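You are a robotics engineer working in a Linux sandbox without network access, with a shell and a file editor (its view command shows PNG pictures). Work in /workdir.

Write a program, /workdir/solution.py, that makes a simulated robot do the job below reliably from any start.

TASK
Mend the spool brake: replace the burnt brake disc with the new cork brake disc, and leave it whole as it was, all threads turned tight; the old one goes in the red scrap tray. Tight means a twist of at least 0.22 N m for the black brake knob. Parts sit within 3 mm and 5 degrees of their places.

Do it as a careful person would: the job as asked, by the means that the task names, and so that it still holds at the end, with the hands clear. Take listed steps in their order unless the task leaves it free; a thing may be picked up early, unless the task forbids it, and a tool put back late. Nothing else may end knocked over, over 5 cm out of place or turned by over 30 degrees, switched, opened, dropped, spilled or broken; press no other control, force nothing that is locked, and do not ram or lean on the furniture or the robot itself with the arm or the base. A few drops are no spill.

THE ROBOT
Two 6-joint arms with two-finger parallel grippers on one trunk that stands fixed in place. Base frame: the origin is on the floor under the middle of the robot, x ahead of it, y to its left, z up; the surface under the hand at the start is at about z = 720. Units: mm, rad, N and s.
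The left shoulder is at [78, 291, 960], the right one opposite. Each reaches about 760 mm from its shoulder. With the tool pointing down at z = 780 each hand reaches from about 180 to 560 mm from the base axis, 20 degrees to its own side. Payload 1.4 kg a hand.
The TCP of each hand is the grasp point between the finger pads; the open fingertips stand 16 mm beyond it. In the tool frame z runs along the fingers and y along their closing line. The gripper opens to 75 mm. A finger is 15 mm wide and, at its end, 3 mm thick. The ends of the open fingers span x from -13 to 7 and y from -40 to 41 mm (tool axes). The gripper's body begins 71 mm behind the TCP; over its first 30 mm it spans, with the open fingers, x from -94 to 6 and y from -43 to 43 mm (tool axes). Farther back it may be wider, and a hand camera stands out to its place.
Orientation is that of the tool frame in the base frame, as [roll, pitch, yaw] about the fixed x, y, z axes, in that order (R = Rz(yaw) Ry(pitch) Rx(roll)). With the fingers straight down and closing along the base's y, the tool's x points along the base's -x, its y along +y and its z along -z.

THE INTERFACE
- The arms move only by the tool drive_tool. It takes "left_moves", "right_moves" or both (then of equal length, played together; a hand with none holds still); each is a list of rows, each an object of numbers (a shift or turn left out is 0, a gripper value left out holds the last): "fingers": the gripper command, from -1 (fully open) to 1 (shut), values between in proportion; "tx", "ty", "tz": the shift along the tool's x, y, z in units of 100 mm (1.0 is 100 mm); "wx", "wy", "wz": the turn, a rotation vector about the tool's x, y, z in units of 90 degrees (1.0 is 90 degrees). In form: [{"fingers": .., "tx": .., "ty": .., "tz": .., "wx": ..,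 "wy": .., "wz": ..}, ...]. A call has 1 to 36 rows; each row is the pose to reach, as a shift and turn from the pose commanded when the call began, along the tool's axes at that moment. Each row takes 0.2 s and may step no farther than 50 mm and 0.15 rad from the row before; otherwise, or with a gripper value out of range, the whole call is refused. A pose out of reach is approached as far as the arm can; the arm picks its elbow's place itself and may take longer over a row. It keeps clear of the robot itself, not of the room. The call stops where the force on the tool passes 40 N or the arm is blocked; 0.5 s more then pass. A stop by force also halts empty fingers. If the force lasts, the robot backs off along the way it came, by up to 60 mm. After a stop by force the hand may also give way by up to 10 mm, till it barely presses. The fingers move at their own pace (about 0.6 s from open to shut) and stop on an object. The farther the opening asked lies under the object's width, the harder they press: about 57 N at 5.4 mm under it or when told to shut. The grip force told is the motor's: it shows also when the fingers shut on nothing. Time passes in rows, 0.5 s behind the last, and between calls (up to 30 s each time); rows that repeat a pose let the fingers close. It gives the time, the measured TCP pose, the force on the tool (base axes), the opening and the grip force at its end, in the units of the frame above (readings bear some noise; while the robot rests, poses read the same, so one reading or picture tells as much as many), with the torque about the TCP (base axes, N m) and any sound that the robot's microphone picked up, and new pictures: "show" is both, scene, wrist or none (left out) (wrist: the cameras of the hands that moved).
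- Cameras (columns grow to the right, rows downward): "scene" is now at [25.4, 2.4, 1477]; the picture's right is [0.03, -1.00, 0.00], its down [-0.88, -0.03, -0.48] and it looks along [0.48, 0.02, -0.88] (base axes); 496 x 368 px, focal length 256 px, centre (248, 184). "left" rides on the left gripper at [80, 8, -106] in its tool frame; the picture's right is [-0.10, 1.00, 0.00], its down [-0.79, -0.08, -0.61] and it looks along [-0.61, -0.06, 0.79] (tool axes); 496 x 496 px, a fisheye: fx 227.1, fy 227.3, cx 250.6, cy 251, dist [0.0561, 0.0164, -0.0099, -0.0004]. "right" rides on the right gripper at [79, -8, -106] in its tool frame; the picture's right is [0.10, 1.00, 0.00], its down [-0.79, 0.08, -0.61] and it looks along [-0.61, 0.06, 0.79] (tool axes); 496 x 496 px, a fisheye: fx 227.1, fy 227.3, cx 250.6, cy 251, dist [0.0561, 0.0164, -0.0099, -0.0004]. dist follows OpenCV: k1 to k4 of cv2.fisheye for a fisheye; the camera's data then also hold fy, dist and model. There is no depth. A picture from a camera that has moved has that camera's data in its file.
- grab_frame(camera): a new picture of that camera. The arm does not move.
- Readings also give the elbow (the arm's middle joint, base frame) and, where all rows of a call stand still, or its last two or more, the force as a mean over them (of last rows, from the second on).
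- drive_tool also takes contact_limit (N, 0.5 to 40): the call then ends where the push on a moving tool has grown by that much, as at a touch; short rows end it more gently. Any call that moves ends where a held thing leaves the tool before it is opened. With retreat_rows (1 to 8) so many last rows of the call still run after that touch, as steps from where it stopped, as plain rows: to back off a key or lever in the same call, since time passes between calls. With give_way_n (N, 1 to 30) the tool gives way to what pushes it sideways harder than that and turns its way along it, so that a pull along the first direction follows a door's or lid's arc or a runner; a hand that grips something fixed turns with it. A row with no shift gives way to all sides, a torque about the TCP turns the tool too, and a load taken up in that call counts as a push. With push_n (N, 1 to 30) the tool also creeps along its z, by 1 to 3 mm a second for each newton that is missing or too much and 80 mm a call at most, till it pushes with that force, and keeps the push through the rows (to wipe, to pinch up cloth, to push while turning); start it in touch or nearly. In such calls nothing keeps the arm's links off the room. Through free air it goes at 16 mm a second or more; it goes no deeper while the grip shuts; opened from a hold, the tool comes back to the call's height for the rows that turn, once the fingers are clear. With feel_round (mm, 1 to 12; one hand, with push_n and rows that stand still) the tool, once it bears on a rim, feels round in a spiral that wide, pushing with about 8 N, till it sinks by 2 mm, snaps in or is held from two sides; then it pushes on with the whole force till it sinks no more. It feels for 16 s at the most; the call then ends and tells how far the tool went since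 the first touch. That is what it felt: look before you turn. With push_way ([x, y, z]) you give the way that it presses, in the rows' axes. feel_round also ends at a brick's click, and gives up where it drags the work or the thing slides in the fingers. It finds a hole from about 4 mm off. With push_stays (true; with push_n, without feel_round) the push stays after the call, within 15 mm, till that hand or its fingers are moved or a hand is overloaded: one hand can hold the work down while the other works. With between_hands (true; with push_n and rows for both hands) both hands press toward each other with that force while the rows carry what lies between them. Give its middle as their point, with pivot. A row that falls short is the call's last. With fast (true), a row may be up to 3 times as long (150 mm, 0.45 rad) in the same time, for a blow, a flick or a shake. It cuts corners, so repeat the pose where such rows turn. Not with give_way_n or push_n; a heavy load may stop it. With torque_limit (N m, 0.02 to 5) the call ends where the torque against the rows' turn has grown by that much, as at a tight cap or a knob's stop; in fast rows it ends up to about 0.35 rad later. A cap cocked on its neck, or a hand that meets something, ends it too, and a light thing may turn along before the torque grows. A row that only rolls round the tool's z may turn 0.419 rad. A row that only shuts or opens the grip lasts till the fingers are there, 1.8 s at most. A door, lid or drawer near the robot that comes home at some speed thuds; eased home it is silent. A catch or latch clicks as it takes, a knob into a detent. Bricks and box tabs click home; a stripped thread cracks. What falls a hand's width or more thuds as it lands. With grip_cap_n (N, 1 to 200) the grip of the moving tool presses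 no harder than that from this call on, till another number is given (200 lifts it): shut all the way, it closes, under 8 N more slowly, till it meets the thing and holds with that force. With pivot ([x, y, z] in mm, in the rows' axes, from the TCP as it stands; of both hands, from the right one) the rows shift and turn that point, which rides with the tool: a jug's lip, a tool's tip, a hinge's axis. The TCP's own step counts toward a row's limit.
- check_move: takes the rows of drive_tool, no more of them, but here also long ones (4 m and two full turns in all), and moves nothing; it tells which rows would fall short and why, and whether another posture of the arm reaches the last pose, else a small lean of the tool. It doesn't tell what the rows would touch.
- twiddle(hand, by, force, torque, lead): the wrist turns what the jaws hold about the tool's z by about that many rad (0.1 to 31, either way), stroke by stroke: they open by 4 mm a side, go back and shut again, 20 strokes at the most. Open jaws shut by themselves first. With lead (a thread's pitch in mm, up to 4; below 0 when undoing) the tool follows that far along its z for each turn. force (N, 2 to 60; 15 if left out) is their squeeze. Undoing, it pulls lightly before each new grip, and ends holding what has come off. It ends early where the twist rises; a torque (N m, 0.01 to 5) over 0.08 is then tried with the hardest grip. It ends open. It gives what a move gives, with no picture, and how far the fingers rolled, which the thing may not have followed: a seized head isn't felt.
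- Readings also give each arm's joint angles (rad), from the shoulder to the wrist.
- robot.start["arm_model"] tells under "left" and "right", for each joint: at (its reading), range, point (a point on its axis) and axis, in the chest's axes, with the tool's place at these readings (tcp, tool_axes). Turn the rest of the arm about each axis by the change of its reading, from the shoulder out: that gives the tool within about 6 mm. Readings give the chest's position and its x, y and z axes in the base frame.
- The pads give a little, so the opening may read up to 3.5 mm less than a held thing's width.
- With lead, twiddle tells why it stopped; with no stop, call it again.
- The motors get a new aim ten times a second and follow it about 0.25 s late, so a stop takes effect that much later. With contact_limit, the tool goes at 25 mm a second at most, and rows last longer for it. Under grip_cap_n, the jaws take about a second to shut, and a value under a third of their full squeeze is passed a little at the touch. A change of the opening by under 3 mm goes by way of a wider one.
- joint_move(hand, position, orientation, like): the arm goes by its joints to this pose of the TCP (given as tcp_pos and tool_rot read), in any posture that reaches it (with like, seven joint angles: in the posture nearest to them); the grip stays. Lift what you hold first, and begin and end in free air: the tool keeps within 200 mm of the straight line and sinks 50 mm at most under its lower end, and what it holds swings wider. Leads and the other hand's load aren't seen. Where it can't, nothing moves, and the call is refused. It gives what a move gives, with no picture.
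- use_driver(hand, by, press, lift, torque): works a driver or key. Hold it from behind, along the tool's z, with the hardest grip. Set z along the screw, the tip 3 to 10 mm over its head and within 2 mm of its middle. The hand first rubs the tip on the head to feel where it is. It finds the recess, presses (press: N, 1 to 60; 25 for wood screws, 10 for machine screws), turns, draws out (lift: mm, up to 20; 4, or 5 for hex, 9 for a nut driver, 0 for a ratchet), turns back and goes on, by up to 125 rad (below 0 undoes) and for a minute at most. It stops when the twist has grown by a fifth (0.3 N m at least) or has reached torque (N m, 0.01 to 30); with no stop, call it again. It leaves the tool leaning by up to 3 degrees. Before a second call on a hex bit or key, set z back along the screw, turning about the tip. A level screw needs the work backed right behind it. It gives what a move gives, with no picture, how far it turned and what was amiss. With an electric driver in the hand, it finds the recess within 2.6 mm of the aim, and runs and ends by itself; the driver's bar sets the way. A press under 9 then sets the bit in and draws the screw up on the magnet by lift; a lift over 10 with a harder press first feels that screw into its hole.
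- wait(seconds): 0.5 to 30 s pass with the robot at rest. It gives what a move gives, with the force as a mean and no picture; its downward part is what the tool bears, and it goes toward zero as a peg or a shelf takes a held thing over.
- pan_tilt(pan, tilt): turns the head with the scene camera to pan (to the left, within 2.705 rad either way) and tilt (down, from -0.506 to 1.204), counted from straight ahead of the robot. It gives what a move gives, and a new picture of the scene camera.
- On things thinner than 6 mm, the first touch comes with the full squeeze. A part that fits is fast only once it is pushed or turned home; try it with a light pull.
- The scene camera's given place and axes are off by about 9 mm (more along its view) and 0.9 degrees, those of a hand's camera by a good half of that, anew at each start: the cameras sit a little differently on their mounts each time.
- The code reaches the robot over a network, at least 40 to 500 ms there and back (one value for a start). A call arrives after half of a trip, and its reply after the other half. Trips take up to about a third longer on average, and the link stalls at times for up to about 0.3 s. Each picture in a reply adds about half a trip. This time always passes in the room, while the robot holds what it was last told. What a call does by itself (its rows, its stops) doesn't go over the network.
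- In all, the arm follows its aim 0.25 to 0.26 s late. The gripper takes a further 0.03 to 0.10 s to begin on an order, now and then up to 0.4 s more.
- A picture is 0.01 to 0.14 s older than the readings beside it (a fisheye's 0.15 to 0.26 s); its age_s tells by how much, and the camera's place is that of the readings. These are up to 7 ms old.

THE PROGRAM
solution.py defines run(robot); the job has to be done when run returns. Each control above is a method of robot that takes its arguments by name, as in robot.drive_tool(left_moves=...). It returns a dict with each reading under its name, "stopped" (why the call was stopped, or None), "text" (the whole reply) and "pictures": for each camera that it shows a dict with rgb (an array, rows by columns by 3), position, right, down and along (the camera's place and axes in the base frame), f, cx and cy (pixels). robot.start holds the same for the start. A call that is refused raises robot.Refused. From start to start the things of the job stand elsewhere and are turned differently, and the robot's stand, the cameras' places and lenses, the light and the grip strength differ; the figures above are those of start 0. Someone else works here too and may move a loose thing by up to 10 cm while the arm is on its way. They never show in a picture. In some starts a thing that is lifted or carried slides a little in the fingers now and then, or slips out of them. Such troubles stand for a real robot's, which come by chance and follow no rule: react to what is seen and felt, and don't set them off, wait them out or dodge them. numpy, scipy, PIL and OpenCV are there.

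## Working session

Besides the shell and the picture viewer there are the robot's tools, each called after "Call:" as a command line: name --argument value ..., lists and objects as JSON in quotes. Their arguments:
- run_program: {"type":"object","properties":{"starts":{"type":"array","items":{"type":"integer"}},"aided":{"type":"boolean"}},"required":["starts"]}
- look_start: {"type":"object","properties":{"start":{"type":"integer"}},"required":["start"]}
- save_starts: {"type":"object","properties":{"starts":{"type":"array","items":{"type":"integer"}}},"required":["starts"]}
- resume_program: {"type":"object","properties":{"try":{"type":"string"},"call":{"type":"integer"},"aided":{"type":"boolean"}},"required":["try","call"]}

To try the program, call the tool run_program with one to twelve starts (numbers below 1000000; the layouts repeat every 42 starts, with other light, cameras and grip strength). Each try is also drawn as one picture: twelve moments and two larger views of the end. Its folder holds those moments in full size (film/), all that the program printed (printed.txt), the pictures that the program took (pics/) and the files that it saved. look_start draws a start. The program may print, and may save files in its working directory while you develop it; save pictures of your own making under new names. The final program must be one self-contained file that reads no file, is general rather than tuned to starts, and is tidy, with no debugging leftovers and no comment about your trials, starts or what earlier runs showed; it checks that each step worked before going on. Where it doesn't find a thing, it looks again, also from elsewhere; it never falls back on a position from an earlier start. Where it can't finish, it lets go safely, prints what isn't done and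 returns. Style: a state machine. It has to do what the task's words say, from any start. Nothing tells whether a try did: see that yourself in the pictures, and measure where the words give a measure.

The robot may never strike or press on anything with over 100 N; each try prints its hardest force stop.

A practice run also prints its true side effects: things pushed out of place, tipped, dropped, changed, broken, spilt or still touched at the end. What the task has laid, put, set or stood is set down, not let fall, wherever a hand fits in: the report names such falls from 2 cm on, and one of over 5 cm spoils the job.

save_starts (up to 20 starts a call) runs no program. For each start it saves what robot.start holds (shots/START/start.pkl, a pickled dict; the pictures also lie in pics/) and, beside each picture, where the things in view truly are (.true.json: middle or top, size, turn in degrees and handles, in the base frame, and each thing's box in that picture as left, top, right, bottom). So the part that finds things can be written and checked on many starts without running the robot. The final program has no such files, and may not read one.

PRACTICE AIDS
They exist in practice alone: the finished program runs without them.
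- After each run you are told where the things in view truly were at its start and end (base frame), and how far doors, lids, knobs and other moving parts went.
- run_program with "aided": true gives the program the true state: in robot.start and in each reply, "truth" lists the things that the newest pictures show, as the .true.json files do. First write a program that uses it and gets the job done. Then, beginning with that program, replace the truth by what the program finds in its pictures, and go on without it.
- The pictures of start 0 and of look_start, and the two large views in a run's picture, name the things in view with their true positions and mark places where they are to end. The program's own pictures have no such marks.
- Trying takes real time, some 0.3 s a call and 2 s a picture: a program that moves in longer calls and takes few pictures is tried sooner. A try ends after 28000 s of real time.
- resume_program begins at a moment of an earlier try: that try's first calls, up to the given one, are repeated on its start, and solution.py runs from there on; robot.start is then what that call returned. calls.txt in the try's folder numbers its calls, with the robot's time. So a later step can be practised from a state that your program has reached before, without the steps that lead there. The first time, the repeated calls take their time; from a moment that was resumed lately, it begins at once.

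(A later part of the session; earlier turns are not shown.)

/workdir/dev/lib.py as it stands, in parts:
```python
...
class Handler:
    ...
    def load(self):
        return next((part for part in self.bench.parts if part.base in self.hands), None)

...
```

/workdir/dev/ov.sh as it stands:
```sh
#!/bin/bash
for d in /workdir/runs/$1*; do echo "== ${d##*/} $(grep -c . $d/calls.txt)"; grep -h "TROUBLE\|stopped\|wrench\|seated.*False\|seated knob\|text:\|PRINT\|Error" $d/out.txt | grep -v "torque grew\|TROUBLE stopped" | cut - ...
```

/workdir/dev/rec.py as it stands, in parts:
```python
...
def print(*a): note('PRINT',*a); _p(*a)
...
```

Call:
run_program --starts '[102,103,104,105,106,107,108,109,110,111,112,113]' --aided true

```text
start 102: the program ran to its end; ended at 786 s after 236 calls; force stops 0; side effects: none; picture: runs/020_start102/film.png
truly, at the start (base frame, mm): orange spindle stand middle [489.0, 27.0, 761.0], turned -62.0 degrees; new cork brake disc middle [360.0, 278.0, 745.0], turned -89.0 degrees; grey spool hub middle [489.0, 27.0, 762.0], turned -62.0 degrees; red spring bush middle [489.0, 27.0, 786.0], turned -62.0 degrees; black brake knob middle [489.0, 27.0, 804.0], turned -62.0 degrees; brake scrap top [363.0, -167.0, 724.0], turned -89.0 degrees; peg board middle [386.0, 236.0, 735.0], turned -89.0 degrees; red scrap tray middle [363.0, -167.0, 735.0], turned -89.0 degrees; folded blue t-shirt middle [427.0, 518.0, 749.0], turned -89.0 degrees; blue work t-shirt middle [432.0, -442.0, 768.0]; folded blue t-shirt middle [432.0, 522.0, 729.0], turned -91.0 degrees; spool brake leaflet middle [735.0, 44.0, 853.0], turned -98.0 degrees; grey laundry tray middle [410.0, -450.0, 750.0], turned 180.0 degrees
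truly, at the end (base frame, mm): orange spindle stand middle [488.0, 27.0, 761.0], turned -62.0 degrees; grey spool hub middle [488.0, 27.0, 762.0], turned -62.0 degrees; red spring bush middle [488.0, 27.0, 786.0], turned -63.0 degrees; black brake knob middle [488.0, 27.0, 804.0], turned 2.0 degrees; burnt brake disc middle [377.0, -158.0, 727.0], turned -75.0 degrees; brake scrap top [370.0, -152.0, 724.0], turned -89.0 degrees; blue work t-shirt middle [432.0, -442.0, 768.0]; folded blue t-shirt middle [427.0, 518.0, 749.0], turned -89.0 degrees; grey laundry tray middle [410.0, -450.0, 750.0], turned 180.0 degrees; folded blue t-shirt middle [432.0, 522.0, 729.0], turned -91.0 degrees; peg board middle [386.0, 236.0, 735.0], turned -89.0 degrees; red scrap tray middle [370.0, -152.0, 735.0], turned -89.0 degrees

start 103: the program ran to its end; ended at 852 s after 234 calls; force stops 0; side effects: none; picture: runs/020_start103/film.png
truly, at the start (base frame, mm): orange spindle stand middle [368.0, -62.0, 761.0], turned -77.0 degrees; new cork brake disc middle [287.0, 184.0, 745.0], turned -90.0 degrees; grey spool hub middle [368.0, -62.0, 762.0], turned -77.0 degrees; red spring bush middle [368.0, -62.0, 786.0], turned -77.0 degrees; black brake knob middle [368.0, -62.0, 804.0], turned -77.0 degrees; brake scrap top [357.0, -262.0, 724.0], turned -117.0 degrees; peg board middle [312.0, 141.0, 735.0], turned -90.0 degrees; red scrap tray middle [357.0, -262.0, 735.0], turned -117.0 degrees; spool brake leaflet middle [620.0, -217.0, 853.0], turned -98.0 degrees; folded blue t-shirt middle [327.0, 418.0, 749.0], turned -89.0 degrees; blue work t-shirt middle [332.0, -542.0, 768.0]; folded blue t-shirt middle [332.0, 422.0, 729.0], turned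 -91.0 degrees; grey laundry tray middle [310.0, -550.0, 750.0], turned 180.0 degrees
truly, at the end (base frame, mm): orange spindle stand middle [368.0, -63.0, 761.0], turned -77.0 degrees; grey spool hub middle [368.0, -63.0, 762.0], turned -89.0 degrees; red spring bush middle [368.0, -62.0, 786.0], turned -59.0 degrees; black brake knob middle [368.0, -63.0, 804.0], turned -36.0 degrees; burnt brake disc middle [359.0, -268.0, 727.0], turned -106.0 degrees; brake scrap top [359.0, -270.0, 724.0], turned -117.0 degrees; blue work t-shirt middle [332.0, -542.0, 768.0]; folded blue t-shirt middle [327.0, 418.0, 749.0], turned -89.0 degrees; grey laundry tray middle [310.0, -550.0, 750.0], turned 180.0 degrees; folded blue t-shirt middle [332.0, 422.0, 729.0], turned -91.0 degrees; red scrap tray middle [359.0, -270.0, 735.0], turned -117.0 degrees; red towel middle [598.0, -582.0, 735.0]; peg board middle [312.0, 141.0, 735.0], turned -90.0 degrees

start 104: the program ran to its end; ended at 720 s after 233 calls; force stops 0; side effects: none; picture: runs/020_start104/film.png
truly, at the start (base frame, mm): orange spindle stand middle [359.0, -96.0, 761.0], turned -51.0 degrees; new cork brake disc middle [321.0, 174.0, 745.0], turned -86.0 degrees; grey spool hub middle [359.0, -96.0, 762.0], turned -51.0 degrees; red spring bush middle [359.0, -96.0, 786.0], turned -51.0 degrees; black brake knob middle [359.0, -96.0, 804.0], turned -51.0 degrees; brake scrap top [322.0, -329.0, 724.0], turned -79.0 degrees; red scrap tray middle [322.0, -329.0, 735.0], turned -79.0 degrees; peg board middle [348.0, 133.0, 735.0], turned -86.0 degrees; spool brake leaflet middle [639.0, -189.0, 853.0], turned -81.0 degrees; blue work t-shirt middle [332.0, -542.0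, 768.0]; grey laundry tray middle [310.0, -550.0, 750.0], turned 180.0 degrees
truly, at the end (base frame, mm): orange spindle stand middle [358.0, -98.0, 761.0], turned -50.0 degrees; new cork brake disc middle [359.0, -98.0, 741.0], turned -111.0 degrees; grey spool hub middle [359.0, -98.0, 762.0], turned -43.0 degrees; red spring bush middle [359.0, -98.0, 786.0], turned -50.0 degrees; black brake knob middle [358.0, -98.0, 804.0], turned -12.0 degrees; burnt brake disc middle [320.0, -320.0, 727.0], turned -88.0 degrees; brake scrap top [324.0, -320.0, 724.0], turned -79.0 degrees; blue work t-shirt middle [332.0, -542.0, 768.0]; folded blue t-shirt middle [327.0, 418.0, 749.0], turned -89.0 degrees; grey laundry tray middle [310.0, -550.0, 750.0], turned 180.0 degrees; folded blue t-shirt middle [332.0, 422.0, 729.0], turned -91.0 degrees; red scrap tray middle [324.0, -320.0, 735.0], turned -79.0 degrees; red towel middle [598.0, -582.0, 735.0]

start 105: the program ran to its end; ended at 879 s after 244 calls; force stops 0; side effects: none; picture: runs/020_start105/film.png
truly, at the start (base frame, mm): orange spindle stand middle [322.0, 6.0, 761.0], turned -59.0 degrees; new cork brake disc middle [364.0, 259.0, 745.0], turned -95.0 degrees; grey spool hub middle [322.0, 6.0, 762.0], turned -59.0 degrees; red spring bush middle [322.0, 6.0, 786.0], turned -59.0 degrees; black brake knob middle [322.0, 6.0, 804.0], turned -59.0 degrees; brake scrap top [433.0, -219.0, 724.0], turned -83.0 degrees; peg board middle [385.0, 214.0, 735.0], turned -95.0 degrees; red scrap tray middle [433.0, -219.0, 735.0], turned -83.0 degrees; blue work t-shirt middle [382.0, -442.0, 768.0]; grey laundry tray middle [360.0, -450.0, 750.0], turned 180.0 degrees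; folded blue t-shirt middle [377.0, 518.0, 749.0], turned -89.0 degrees; folded blue t-shirt middle [382.0, 522.0, 729.0], turned -91.0 degrees; spool brake leaflet middle [679.0, -83.0, 853.0], turned -101.0 degrees
truly, at the end (base frame, mm): orange spindle stand middle [320.0, 6.0, 761.0], turned -58.0 degrees; grey spool hub middle [320.0, 6.0, 762.0], turned -57.0 degrees; red spring bush middle [320.0, 6.0, 786.0], turned -59.0 degrees; black brake knob middle [320.0, 6.0, 804.0], turned 6.0 degrees; burnt brake disc middle [436.0, -220.0, 727.0], turned -94.0 degrees; brake scrap top [434.0, -221.0, 724.0], turned -83.0 degrees; blue work t-shirt middle [382.0, -442.0, 768.0]; folded blue t-shirt middle [377.0, 518.0, 749.0], turned -89.0 degrees; grey laundry tray middle [360.0, -450.0, 750.0], turned 180.0 degrees; folded blue t-shirt middle [382.0, 522.0, 729.0], turned -91.0 degrees; peg board middle [385.0, 214.0, 735.0], turned -95.0 degrees; red scrap tray middle [434.0, -221.0, 735.0], turned -83.0 degrees

start 106: the program ran to its end; ended at 775 s after 240 calls; force stops 0; side effects: none; picture: runs/020_start106/film.png
truly, at the start (base frame, mm): orange spindle stand middle [457.0, -32.0, 761.0], turned -128.0 degrees; new cork brake disc middle [424.0, 224.0, 745.0], turned -89.0 degrees; grey spool hub middle [457.0, -32.0, 762.0], turned -128.0 degrees; red spring bush middle [457.0, -32.0, 786.0], turned -128.0 degrees; black brake knob middle [457.0, -32.0, 804.0], turned -128.0 degrees; brake scrap top [444.0, -251.0, 724.0], turned -91.0 degrees; red scrap tray middle [444.0, -251.0, 735.0], turned -91.0 degrees; peg board middle [449.0, 182.0, 735.0], turned -89.0 degrees; blue work t-shirt middle [482.0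, -492.0, 768.0]
truly, at the end (base frame, mm): orange spindle stand middle [457.0, -32.0, 761.0], turned -128.0 degrees; new cork brake disc middle [457.0, -32.0, 741.0], turned -116.0 degrees; grey spool hub middle [456.0, -32.0, 762.0], turned -132.0 degrees; red spring bush middle [457.0, -32.0, 786.0], turned -130.0 degrees; black brake knob middle [457.0, -32.0, 804.0], turned -86.0 degrees; burnt brake disc middle [445.0, -259.0, 727.0], turned -154.0 degrees; brake scrap top [447.0, -261.0, 724.0], turned -91.0 degrees; blue work t-shirt middle [482.0, -492.0, 768.0]; grey laundry tray middle [460.0, -500.0, 750.0], turned 180.0 degrees; folded blue t-shirt middle [477.0, 468.0, 749.0], turned -89.0 degrees; folded blue t-shirt middle [482.0, 472.0, 729.0], turned -91.0 degrees; red scrap tray middle [447.0, -261.0, 735.0], turned -91.0 degrees

start 107: the program ran to its end; ended at 728 s after 225 calls; force stops 0; side effects: none; picture: runs/020_start107/film.png
truly, at the start (base frame, mm): orange spindle stand middle [355.0, -154.0, 761.0], turned -81.0 degrees; new cork brake disc middle [311.0, 141.0, 745.0], turned -89.0 degrees; grey spool hub middle [355.0, -154.0, 762.0], turned -81.0 degrees; red spring bush middle [355.0, -154.0, 786.0], turned -81.0 degrees; black brake knob middle [355.0, -154.0, 804.0], turned -81.0 degrees; brake scrap top [308.0, -337.0, 724.0], turned -97.0 degrees; red scrap tray middle [308.0, -337.0, 735.0], turned -97.0 degrees; peg board middle [337.0, 98.0, 735.0], turned -89.0 degrees; blue work t-shirt middle [332.0, -592.0, 768.0]; grey laundry tray middle [310.0, -600.0, 750.0], turned 180.0 degrees; spool brake leaflet middle [641.0, -112.0, 853.0], turned -81.0 degrees; folded blue t-shirt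 middle [327.0, 368.0, 749.0], turned -89.0 degrees
truly, at the end (base frame, mm): orange spindle stand middle [354.0, -154.0, 761.0], turned -81.0 degrees; new cork brake disc middle [354.0, -154.0, 741.0], turned -124.0 degrees; grey spool hub middle [354.0, -154.0, 762.0], turned -81.0 degrees; red spring bush middle [354.0, -154.0, 786.0], turned -81.0 degrees; black brake knob middle [354.0, -154.0, 804.0], turned -23.0 degrees; burnt brake disc middle [309.0, -331.0, 727.0], turned -114.0 degrees; brake scrap top [310.0, -327.0, 724.0], turned -97.0 degrees; blue work t-shirt middle [332.0, -592.0, 768.0]; grey laundry tray middle [310.0, -600.0, 750.0], turned 180.0 degrees; folded blue t-shirt middle [327.0, 368.0, 749.0], turned -89.0 degrees; folded blue t-shirt middle [332.0, 372.0, 729.0], turned -91.0 degrees; red scrap tray middle [310.0, -327.0, 735.0], turned -97.0 degrees; red towel middle [598.0, -632.0, 735.0]

start 108: the program ran to its end; ended at 729 s after 234 calls; force stops 0; side effects: none; picture: runs/020_start108/film.png
truly, at the start (base frame, mm): orange spindle stand middle [431.0, -5.0, 761.0], turned -109.0 degrees; new cork brake disc middle [432.0, 251.0, 745.0], turned -83.0 degrees; grey spool hub middle [431.0, -5.0, 762.0], turned -109.0 degrees; red spring bush middle [431.0, -5.0, 786.0], turned -109.0 degrees; black brake knob middle [431.0, -5.0, 804.0], turned -109.0 degrees; brake scrap top [448.0, -200.0, 724.0], turned -114.0 degrees; red scrap tray middle [448.0, -200.0, 735.0], turned -114.0 degrees; peg board middle [462.0, 211.0, 735.0], turned -83.0 degrees; blue work t-shirt middle [482.0, -442.0, 768.0]; grey laundry tray middle [460.0, -450.0, 750.0], turned 180.0 degrees
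truly, at the end (base frame, mm): orange spindle stand middle [430.0, -6.0, 761.0], turned -108.0 degrees; grey spool hub middle [430.0, -6.0, 762.0], turned -108.0 degrees; red spring bush middle [430.0, -6.0, 786.0], turned -108.0 degrees; black brake knob middle [430.0, -6.0, 804.0], turned -53.0 degrees; burnt brake disc middle [447.0, -195.0, 727.0], turned -119.0 degrees; brake scrap top [446.0, -195.0, 724.0], turned -114.0 degrees; blue work t-shirt middle [482.0, -442.0, 768.0]; folded blue t-shirt middle [477.0, 518.0, 749.0], turned -89.0 degrees; grey laundry tray middle [460.0, -450.0, 750.0], turned 180.0 degrees; folded blue t-shirt middle [482.0, 522.0, 729.0], turned -91.0 degrees; peg board middle [461.0, 211.0, 735.0], turned -83.0 degrees

start 109: the program ran to its end; ended at 795 s after 235 calls; force stops 0; side effects: none; picture: runs/020_start109/film.png
truly, at the start (base frame, mm): orange spindle stand middle [327.0, -76.0, 761.0], turned -83.0 degrees; new cork brake disc middle [322.0, 171.0, 745.0], turned -95.0 degrees; grey spool hub middle [327.0, -76.0, 762.0], turned -83.0 degrees; red spring bush middle [327.0, -76.0, 786.0], turned -83.0 degrees; black brake knob middle [327.0, -76.0, 804.0], turned -83.0 degrees; brake scrap top [288.0, -307.0, 724.0], turned -89.0 degrees; red scrap tray middle [288.0, -307.0, 735.0], turned -89.0 degrees; peg board middle [343.0, 126.0, 735.0], turned -95.0 degrees; blue work t-shirt middle [382.0, -542.0, 768.0]; grey laundry tray middle [360.0, -550.0, 750.0], turned 180.0 degrees; spool brake leaflet middle [698.0, -98.0, 853.0], turned -104.0 degrees; folded blue t-shirt middle [377.0, 418.0, 749.0], turned -89.0 degrees
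truly, at the end (base frame, mm): orange spindle stand middle [327.0, -78.0, 761.0], turned -81.0 degrees; grey spool hub middle [327.0, -78.0, 762.0], turned -87.0 degrees; red spring bush middle [326.0, -78.0, 786.0], turned -81.0 degrees; black brake knob middle [327.0, -78.0, 804.0], turned -73.0 degrees; burnt brake disc middle [288.0, -315.0, 727.0], turned -132.0 degrees; brake scrap top [287.0, -313.0, 724.0], turned -89.0 degrees; blue work t-shirt middle [382.0, -542.0, 768.0]; folded blue t-shirt middle [377.0, 418.0, 749.0], turned -89.0 degrees; grey laundry tray middle [360.0, -550.0, 750.0], turned 180.0 degrees; folded blue t-shirt middle [382.0, 422.0, 729.0], turned -91.0 degrees; red scrap tray middle [287.0, -313.0, 735.0], turned -89.0 degrees

start 110: the program ran to its end; ended at 727 s after 233 calls; force stops 0; side effects: none; picture: runs/020_start110/film.png
truly, at the start (base frame, mm): orange spindle stand middle [354.0, -7.0, 761.0], turned -87.0 degrees; new cork brake disc middle [374.0, 260.0, 745.0], turned -95.0 degrees; grey spool hub middle [354.0, -7.0, 762.0], turned -87.0 degrees; red spring bush middle [354.0, -7.0, 786.0], turned -87.0 degrees; black brake knob middle [354.0, -7.0, 804.0], turned -87.0 degrees; brake scrap top [351.0, -199.0, 724.0], turned -113.0 degrees; red scrap tray middle [351.0, -199.0, 735.0], turned -113.0 degrees; peg board middle [395.0, 215.0, 735.0], turned -95.0 degrees; blue work t-shirt middle [382.0, -442.0, 768.0]; grey laundry tray middle [360.0, -450.0, 750.0], turned 180.0 degrees; spool brake leaflet middle [689.0, 83.0, 853.0], turned -84.0 degrees; folded blue t-shirt middle [377.0, 518.0, 749.0], turned -89.0 degrees; folded blue t-shirt middle [382.0, 522.0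, 729.0], turned -91.0 degrees
truly, at the end (base frame, mm): orange spindle stand middle [351.0, -4.0, 761.0], turned -84.0 degrees; grey spool hub middle [351.0, -4.0, 762.0], turned -85.0 degrees; red spring bush middle [351.0, -4.0, 786.0], turned -85.0 degrees; black brake knob middle [351.0, -4.0, 804.0], turned -10.0 degrees; burnt brake disc middle [346.0, -194.0, 727.0], turned -111.0 degrees; brake scrap top [348.0, -191.0, 724.0], turned -114.0 degrees; blue work t-shirt middle [382.0, -442.0, 768.0]; folded blue t-shirt middle [377.0, 518.0, 749.0], turned -89.0 degrees; grey laundry tray middle [360.0, -450.0, 750.0], turned 180.0 degrees; folded blue t-shirt middle [382.0, 522.0, 729.0], turned -91.0 degrees; peg board middle [395.0, 215.0, 735.0], turned -95.0 degrees; red scrap tray middle [348.0, -191.0, 735.0], turned -114.0 degrees

start 111: the program ran to its end; ended at 778 s after 239 calls; force stops 0; side effects: none; picture: runs/020_start111/film.png
truly, at the start (base frame, mm): orange spindle stand middle [465.0, 0.0, 761.0], turned -72.0 degrees; new cork brake disc middle [456.0, 253.0, 745.0], turned -86.0 degrees; grey spool hub middle [465.0, 0.0, 762.0], turned -72.0 degrees; red spring bush middle [465.0, 0.0, 786.0], turned -72.0 degrees; black brake knob middle [465.0, 0.0, 804.0], turned -72.0 degrees; brake scrap top [488.0, -206.0, 724.0], turned -106.0 degrees; red scrap tray middle [488.0, -206.0, 735.0], turned -106.0 degrees; peg board middle [484.0, 212.0, 735.0], turned -86.0 degrees; blue work t-shirt middle [532.0, -442.0, 768.0]; grey laundry tray middle [510.0, -450.0, 750.0], turned 180.0 degrees
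truly, at the end (base frame, mm): orange spindle stand middle [462.0, -2.0, 761.0], turned -73.0 degrees; grey spool hub middle [462.0, -2.0, 762.0], turned -74.0 degrees; red spring bush middle [462.0, -2.0, 786.0], turned -63.0 degrees; black brake knob middle [462.0, -2.0, 804.0], turned -13.0 degrees; burnt brake disc middle [489.0, -212.0, 727.0], turned -96.0 degrees; brake scrap top [489.0, -211.0, 724.0], turned -105.0 degrees; blue work t-shirt middle [532.0, -442.0, 768.0]; grey laundry tray middle [510.0, -450.0, 750.0], turned 180.0 degrees; folded blue t-shirt middle [527.0, 517.0, 749.0], turned -89.0 degrees; folded blue t-shirt middle [532.0, 522.0, 729.0], turned -91.0 degrees; peg board middle [484.0, 212.0, 735.0], turned -86.0 degrees

start 112: the program ran to its end; ended at 719 s after 236 calls; force stops 0; side effects: none; picture: runs/020_start112/film.png
truly, at the start (base frame, mm): orange spindle stand middle [491.0, -71.0, 761.0], turned -48.0 degrees; new cork brake disc middle [482.0, 220.0, 745.0], turned -92.0 degrees; grey spool hub middle [491.0, -71.0, 762.0], turned -48.0 degrees; red spring bush middle [491.0, -71.0, 786.0], turned -48.0 degrees; black brake knob middle [491.0, -71.0, 804.0], turned -48.0 degrees; brake scrap top [452.0, -258.0, 724.0], turned -91.0 degrees; red scrap tray middle [452.0, -258.0, 735.0], turned -91.0 degrees; peg board middle [505.0, 176.0, 735.0], turned -92.0 degrees; blue work t-shirt middle [482.0, -492.0, 768.0]
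truly, at the end (base frame, mm): orange spindle stand middle [491.0, -71.0, 761.0], turned -48.0 degrees; new cork brake disc middle [491.0, -71.0, 741.0], turned -120.0 degrees; grey spool hub middle [491.0, -71.0, 762.0], turned -48.0 degrees; red spring bush middle [491.0, -71.0, 786.0], turned -48.0 degrees; black brake knob middle [491.0, -71.0, 804.0], turned 4.0 degrees; burnt brake disc middle [451.0, -269.0, 727.0], turned -71.0 degrees; brake scrap top [454.0, -269.0, 724.0], turned -90.0 degrees; blue work t-shirt middle [482.0, -492.0, 768.0]; grey laundry tray middle [460.0, -500.0, 750.0], turned 180.0 degrees; folded blue t-shirt middle [477.0, 468.0, 749.0], turned -89.0 degrees; folded blue t-shirt middle [482.0, 472.0, 729.0], turned -91.0 degrees; red scrap tray middle [454.0, -269.0, 735.0], turned -90.0 degrees

start 113: the program ran to its end; ended at 806 s after 235 calls; force stops 0; side effects: none; picture: runs/020_start113/film.png
truly, at the start (base frame, mm): orange spindle stand middle [422.0, -89.0, 761.0], turned -115.0 degrees; new cork brake disc middle [313.0, 179.0, 745.0], turned -89.0 degrees; grey spool hub middle [422.0, -89.0, 762.0], turned -115.0 degrees; red spring bush middle [422.0, -89.0, 786.0], turned -115.0 degrees; black brake knob middle [422.0, -89.0, 804.0], turned -115.0 degrees; brake scrap top [410.0, -279.0, 724.0], turned -98.0 degrees; peg board middle [339.0, 137.0, 735.0], turned -89.0 degrees; red scrap tray middle [410.0, -279.0, 735.0], turned -98.0 degrees; spool brake leaflet middle [673.0, -127.0, 853.0], turned -98.0 degrees; blue work t-shirt middle [382.0, -492.0, 768.0]; grey laundry tray middle [360.0, -500.0, 750.0], turned 180.0 degrees; folded blue t-shirt middle [377.0,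 468.0, 749.0], turned -89.0 degrees; folded blue t-shirt middle [382.0, 472.0, 729.0], turned -91.0 degrees
truly, at the end (base frame, mm): orange spindle stand middle [421.0, -89.0, 761.0], turned -115.0 degrees; grey spool hub middle [422.0, -89.0, 762.0], turned -116.0 degrees; red spring bush middle [422.0, -89.0, 786.0], turned -116.0 degrees; black brake knob middle [421.0, -89.0, 804.0], turned -51.0 degrees; burnt brake disc middle [412.0, -285.0, 727.0], turned -145.0 degrees; brake scrap top [411.0, -283.0, 724.0], turned -98.0 degrees; blue work t-shirt middle [382.0, -492.0, 768.0]; folded blue t-shirt middle [377.0, 468.0, 749.0], turned -89.0 degrees; grey laundry tray middle [360.0, -500.0, 750.0], turned 180.0 degrees; folded blue t-shirt middle [382.0, 472.0, 729.0], turned -91.0 degrees; red scrap tray middle [411.0, -283.0, 735.0], turned -98.0 degrees; peg board middle [339.0, 137.0, 735.0], turned -89.0 degrees
```

```bash
cd /workdir; dev/ov.sh 020; grep -c "lifts True" runs/020*/out.txt | tr '\n' ' '; sed -n 1,200p runs/020_start102/out.txt | cut -c1-170 | grep -v "load\|home miss" | head -60
```

```text
== 020_start102 236
232  775   wrench True [39.  3. 51.]
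235  780   seated knob True q0.78 TRUE [0, 0, 72] t0 y2
== 020_start103 234
230  839   wrench True [ 23. -21.  57.]
233  844   seated knob True q0.84 TRUE [0, 0, 72] t0 y-36
== 020_start104 233
229  710   wrench True [27.  9. 54.]
232  714   seated knob True q0.83 TRUE [0, 0, 72] t0 y-12
== 020_start105 244
240  866   wrench True [ 36. -15.  49.]
243  872   seated knob True q0.84 TRUE [0, 0, 72] t0 y6
== 020_start106 240
125  426 TROUBLE the hub is not between the fingers
236  763   wrench True [19.  2. 55.]
239  768   seated knob True q0.69 TRUE [0, 0, 72] t0 y-86
== 020_start107 225
221  717   wrench True [41. 41. 53.]
224  722   seated knob True q0.67 TRUE [0, 0, 72] t0 y-23
== 020_start108 234
230  718   wrench True [ 11. -18.  55.]
233  722   seated knob True q0.77 TRUE [0, 0, 72] t0 y-53
== 020_start109 235
231  783   wrench True [  7. -28.  52.]
234  788   seated knob True q0.77 TRUE [0, 0, 72] t0 y-73
== 020_start110 233
229  716   wrench True [ 44. -17.  48.]
232  720   seated knob True q0.78 TRUE [0, 0, 72] t0 y-10
== 020_start111 239
235  768   wrench True [18.  0. 63.]
238  772   seated knob True q0.77 TRUE [0, 0, 72] t0 y-13
== 020_start112 236
232  709   wrench True [10.  5. 58.]
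235  713   seated knob True q0.80 TRUE [0, 0, 72] t0 y4
== 020_start113 235
231  795   wrench True [35.  7. 57.]
234  800   seated knob True q0.78 TRUE [0, 0, 72] t0 y-51
runs/020_start102/out.txt:1 runs/020_start103/out.txt:1 runs/020_start104/out.txt:1 runs/020_start105/out.txt:1 runs/020_start106/out.txt:1 runs/020_start107/out.txt:1 runs/020_start108/out.txt:1 runs/020_start109/out.txt:1 runs/020_start110/out.txt:1 runs/020_start111/out.txt:1 runs/020_start112/out.txt:1 runs/020_start113/out.txt:1   0    0 STATE survey
  3    7 STATE search
  5   18 STATE unscrew_knob
  6   25  route knob left lean 25.0 cost 11 veer 0 to [342. 120.] off [-14.5  33.1   3. ] [ 0.6 -0.8 -3.6] mount True
 61  246   lifts True F [ 1.9 -1.3 -1.3]
 62  247 STATE park_knob
 67  261   let go knob TRUE [-127, 67, 0] t0 y-99
 67  261    part knob q0.86 [-131.5   64.8   -1.8] slant 1.1 TRUE [-127, 67, 0] t0 y-99
 67  261 STATE park_bush
 69  276  route bush right lean 25.0 cost 10 veer 0 to [534. -60.] off [-17.7  24.6   2.9] [-0.1 -0.3  0.7] mount True
 80  304   let go bush TRUE [60, -111, 0] t0 y-76
 80  304    part bush q1.00 [  60.6 -113.8    0.3] slant 0.9 TRUE [60, -111, 0] t0 y-76
 80  304 STATE park_hub
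 82  316  route hub left lean 19.0 cost 8 veer 0 to [342.  12.] off [-12.5  33.6   3.2] [ 0.4 -0.6 -3.6] mount True
 91  338   let go hub TRUE [-134, -46, 0] t0 y-77
 91  338    part hub q1.00 [-134.   -43.6    1. ] slant 0.2 TRUE [-134, -46, 0] t0 y-77
 91  338 STATE scrap_burnt_disc
 93  351  route burnt disc right lean 25.0 cost 5 veer 0 to [ 356.9 -137.1] off [-17.   24.4   3.4] [ 0.2 -0.4  0.8] mount True
 98  365   tray True [ 352.2 -142.2]
103  376   let go burnt disc TRUE [-111, -185, 4] t0 y-75
103  376    part burnt disc q0.98 [-113.  -186.7    3. ] slant 0.8 TRUE [-111, -185, 4] t0 y-75
103  376   tray True [ 359.5 -126.3]
103  376 STATE fit_cork_disc
105  386    part cork disc q0.90 [-126.   256.8   18.7] slant 0.7 TRUE [-128, 251, 22] t0 y-89
105  386  route cork disc left lean 30.0 cost 32 veer 0 to [476.6  54.6] off [-12.7  33.7   1.6] [ 0.7 -0.9 -3.4] mount True
106  389    part cork disc q0.90 [-125.2  256.3   19.4] slant 0.5 TRUE [-128, 251, 22] t0 y-89
107  391    part cork disc q0.85 [-125.7  256.2   19.8] slant 0.5 TRUE [-128, 251, 22] t0 y-89
118  420   lower cork disc [ 0.9  0.8 18.2] F [ 0.1 -0.2  0.5] TRUE [0, 0, 18] t0 y-121
121  425   let go cork disc TRUE [0, 0, 18] t0 y-121
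121  425   seated cork disc True q0.85 TRUE [0, 0, 18] t0 y-121
121  425 STATE fit_hub
122  428    part hub q0.99 [-136.7  -43.4    1. ] slant 0.4 TRUE [-134, -46, 0] t0 y-77
122  428  route hub left lean 19.0 cost 3 veer 0 to [476.6  54.6] off [-13.9  34.7   2.1] [ 1.1 -1.  -3.4] mount True
123  430    part hub q0.89 [-137.4  -43.7    1.1] slant 0.7 TRUE [-134, -46, 0] t0 y-77
124  433    part hub q0.95 [-137.4  -44.4    1.9] slant 0.3 TRUE [-134, -46, 0] t0 y-77
133  454   lower hub [-0.1  0.2 24.6] F [ 0.1 -0.7  3.2] TRUE [0, 0, 24] t1 y-63
136  459   let go hub TRUE [0, 0, 24] t0 y-62
136  459   seated hub True q0.88 TRUE [0, 0, 24] t0 y-62
136  459 STATE fit_bush
138  472    part bush q1.00 [  59.2 -113.1   -1. ] slant 1.1 TRUE [60, -111, 0] t0 y-76
138  472  route bush right lean 25.0 cost 5 veer 0 to [476.6  54.6] off [-16.6  23.8   2.2] [ 0.2 -0.3  0.8] mount True
139  474    part bush q1.00 [  58.7 -112.8   -0.7] slant 0.8 TRUE [60, -111, 0] t0 y-76
140  476    part bush q1.00 [  59.1 -112.6   -0.4] slant 0.3 TRUE [60, -111, 0] t0 y-76
141  478    part bush q1.00 [  58.4 -112.2   -0.4] slant 0.4 TRUE [60, -111, 0] t0 y-76
142  481    part bush q1.00 [  58.1 -111.2   -0.4] slant 0.6 TRUE [60, -111, 0] t0 y-76
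143  483    part bush q1.00 [  58.  -111.    -0.5] slant 0.5 TRUE [60, -111, 0] t0 y-76
150  498   lower bush [-0.3  0.3 61.3] F [-2.2 -2.5  4.7] TRUE [1, 0, 60] t1 y-63
153  502   let go bush TRUE [0, 0, 60] t0 y-63
153  502   seated bush True q0.93 TRUE [0, 0, 60] t0 y-63
153  502 STATE fit_knob
155  515    part knob q0.89 [-126.9   66.3   -2. ] slant 0.7 TRUE [-127, 67, 0] t0 y-99
155  515  route knob left lean 25.0 cost 5 veer 0 to [476.6  54.6] off [-13.   31.9   2.1] [ 0.4 -0.4 -3.8] mount True
156  518    part knob q0.87 [-125.8   67.4   -1.3] slant 1.5 TRUE [-127, 67, 0] t0 y-99
157  520    part knob q0.86 [-125.8   66.8   -1.2] slant 1.7 TRUE [-127, 67, 0] t0 y-99
158  523    part knob q0.90 [-125.8   67.4   -0.6] slant 1.2 TRUE [-127, 67, 0] t0 y-99
171  561   lifts False F [-8.   1.2 -6.7]
173  569   lifts False F [-5.4  1.2 -5.9]
177  575   let go knob TRUE [0, 0, 80] t0 y125
177  575 STATE tighten_knob
178  579  route knob left lean 25.0 cost 5 veer 0 to [476.6  54.6] off [-13.6  33.8   2.5] [ 0.5 -1.  -3.5] mount True
```

```bash
cd /workdir; sed -n '/STATE fit_hub/,/STATE fit_bush/p' runs/020_start106/out.txt | cut -c1-170 | head -40; cd dev; cat d7.py; cat > f3.py <<'EOF'
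from b8 import *
for s in (102,106,112,107):
    L=load('020',s); last=None
    for i,e in enumerate(L):
        T={t['name']:t for t in e['r'].get('truth') or []}
        if 'red scrap tray' in T:
            c=T['red scrap tray']['centre']
            if c!=last: print(s,i,c,T['red scrap tray']['size'],T.get('burnt brake disc',{}).get('centre'))
            last=c
EOF
python3 f3.py; python3 d7.py 20 102 98 103
```

```text
119  405 STATE fit_hub
121  417    part hub q1.00 [-120.3  -93.7   -1.8] slant 0.0 TRUE [-120, -92, 0] t0 y-133
121  417  route hub right lean 13.0 cost 1 veer 0 to [472.6 -21.4] off [14.9 -1.9 -0.9] [-1.2  2.1  0. ] mount True
122  419    part hub q1.00 [-120.5  -93.4   -1.3] slant 0.2 TRUE [-120, -92, 0] t0 y-133
122  419   home miss [ 0.6 -0.1 -0. ] F [-0.5  0.4  0.9] lag [ 1.9 -0.6 -2.5]
123  422    part hub q0.83 [-120.5  -93.4   -0.5] slant 0.3 TRUE [-120, -92, 0] t0 y-133
123  422   home miss [-0.6 -0.9  2.4] F [-0.1  0.4  0.9] lag [ 1.5 -1.4 -0.8]
125  426 TROUBLE the hub is not between the fingers
127  430 STATE search
128  431 STATE fit_hub
129  435    part hub q1.00 [-126.6  -96.3   -1.8] slant 0.0 TRUE [-126, -94, 0] t0 y-133
129  435  route hub right lean 13.0 cost 1 veer 0 to [472.6 -21.4] off [14.9 -1.9 -0.9] [-1.2  2.1  0. ] mount True
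130  437    part hub q1.00 [-126.   -96.3   -1.1] slant 0.3 TRUE [-126, -94, 0] t0 y-133
130  437   home miss [-0.9  0.1 -1.3] F [-0.7  0.1  0.1] lag [ 3.5  1.8 -0.3]
131  439    part hub q0.96 [-127.1  -95.8   -1.4] slant 0.8 TRUE [-126, -94, 0] t0 y-133
132  442    part hub q0.97 [-126.   -96.6   -1.1] slant 0.6 TRUE [-126, -94, 0] t0 y-133
132  442   home miss [-0.  -1.6 -0.3] F [-0.1  1.6 -0.1] lag [ 0.9 -2.8 -1.9]
134  446    load hub q1.00 w 47.6 [ 5.9  0.  30.9] 12.2 at [-130.   -98.5   25.6] TRUE [-130, -97, 27] t1 y-134
135  449    load hub q0.97 w 47.6 [ 5.7  0.  31.1] 11.8 at [ -2.3   0.5 100.6] TRUE [-2, 1, 100] t0 y-132
136  451    load hub q1.00 w 47.6 [ 5.8  0.1 31.2] 12.1 at [-1.1 -1.7 91.2] TRUE [-1, -1, 90] t1 y-132
136  451   home miss [ 1.3  1.  -0.6] F [-0.3 -1.1 -1.6] lag [3.4 1.3 0. ]
140  459   lower hub [ 0.1 -0.4 24.7] F [1.1 1.9 2.6] TRUE [0, 0, 24] t0 y-132
143  464   let go hub TRUE [0, 0, 24] t0 y-132
143  464   seated hub True q0.97 TRUE [0, 0, 24] t0 y-132
143  464 STATE fit_bush
from parts import *
from c2 import chain
import sys
run,s,a,b=map(int,sys.argv[1:5]); L=load(run,s); ims=[]
np.set_printoptions(precision=1,suppress=True,linewidth=200)
for d in chain(L):
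    if a<=d['i']<=b:
        e=L[d['i']]; T={t['name']:t for t in e['r'].get('truth') or []}
        print(d['i'],d['side'][0],'cmd',d['c1'][:3,3],'last',d['path'][-1][:3,3],'read',d['r1'][:3,3],'w',d['w'],'F',d['F'],'M',np.array(e['r'][d['side']+'_moment']),len(d['path']),[(n.split()[-1 if 'disc' not in n else 0],t['centre'],t['tilt']) for n,t in T.items() if len(sys.argv)>5 and sys.argv[5] in n])
        if 'side' in e: ims.append(cv2.resize(np.asarray(e['r']['pictures'][e['side']]['rgb']),(372,372)))
if ims: mont(ims,min(4,len(ims)))
102 0 [363.0, -167.0, 735.0] [130.0, 160.0, 30.0] None
102 100 [374.0, -161.0, 735.0] [130.0, 160.0, 30.0] [384.0, -162.0, 735.0]
102 102 [370.0, -152.0, 735.0] [130.0, 160.0, 30.0] [377.0, -158.0, 727.0]
106 0 [444.0, -251.0, 735.0] [130.0, 160.0, 30.0] None
106 101 [447.0, -261.0, 735.0] [130.0, 160.0, 30.0] [445.0, -259.0, 727.0]
112 0 [452.0, -258.0, 735.0] [130.0, 160.0, 30.0] None
112 102 [454.0, -269.0, 735.0] [130.0, 160.0, 30.0] [451.0, -269.0, 727.0]
107 0 [308.0, -337.0, 735.0] [130.0, 160.0, 30.0] None
107 97 [310.0, -327.0, 735.0] [130.0, 160.0, 30.0] [309.0, -331.0, 727.0]
98 r cmd [ 370.9 -162.5  780. ] last [ 370.9 -162.5  780. ] read [ 372.1 -161.4  783.4] w 53.2 F [-0.6 -0.4  0.7] M [-0.  0.  0.] 12 []
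99 r cmd [ 365.2 -168.1  780.8] last [ 365.2 -168.1  780.8] read [ 364.1 -166.7  778.9] w 53.2 F [ 1.9  0.4 -0.3] M [0. 0. 0.] 3 []
100 r cmd [ 373.1 -166.8  725.4] last [ 373.1 -166.8  725.4] read [ 384.1 -160.7  740.8] w 53.2 F [-2.5 -1.9 11.5] M [0.2 0.2 0.1] 11 []
101 r cmd [ 373.1 -166.8  740.8] last [ 373.1 -166.8  740.8] read [ 380.4 -162.4  741.9] w 53.2 F [ 0.6  0.4 -0.3] M [ 0.1 -0.   0. ] 3 []
102 r cmd [ 373.1 -166.8  740.8] last [ 373.1 -166.8  740.8] read [ 380.4 -163.   742.4] w 74.9 F [ 0.3  0.4 -0.6] M [ 0. -0.  0.] 1 []
103 r cmd [ 373.1 -166.8  778.3] last [ 373.1 -166.8  778.3] read [ 371.3 -167.   775.1] w 74.9 F [-0.3 -1.  -1.1] M [ 0. -0.  0.] 6 []
```

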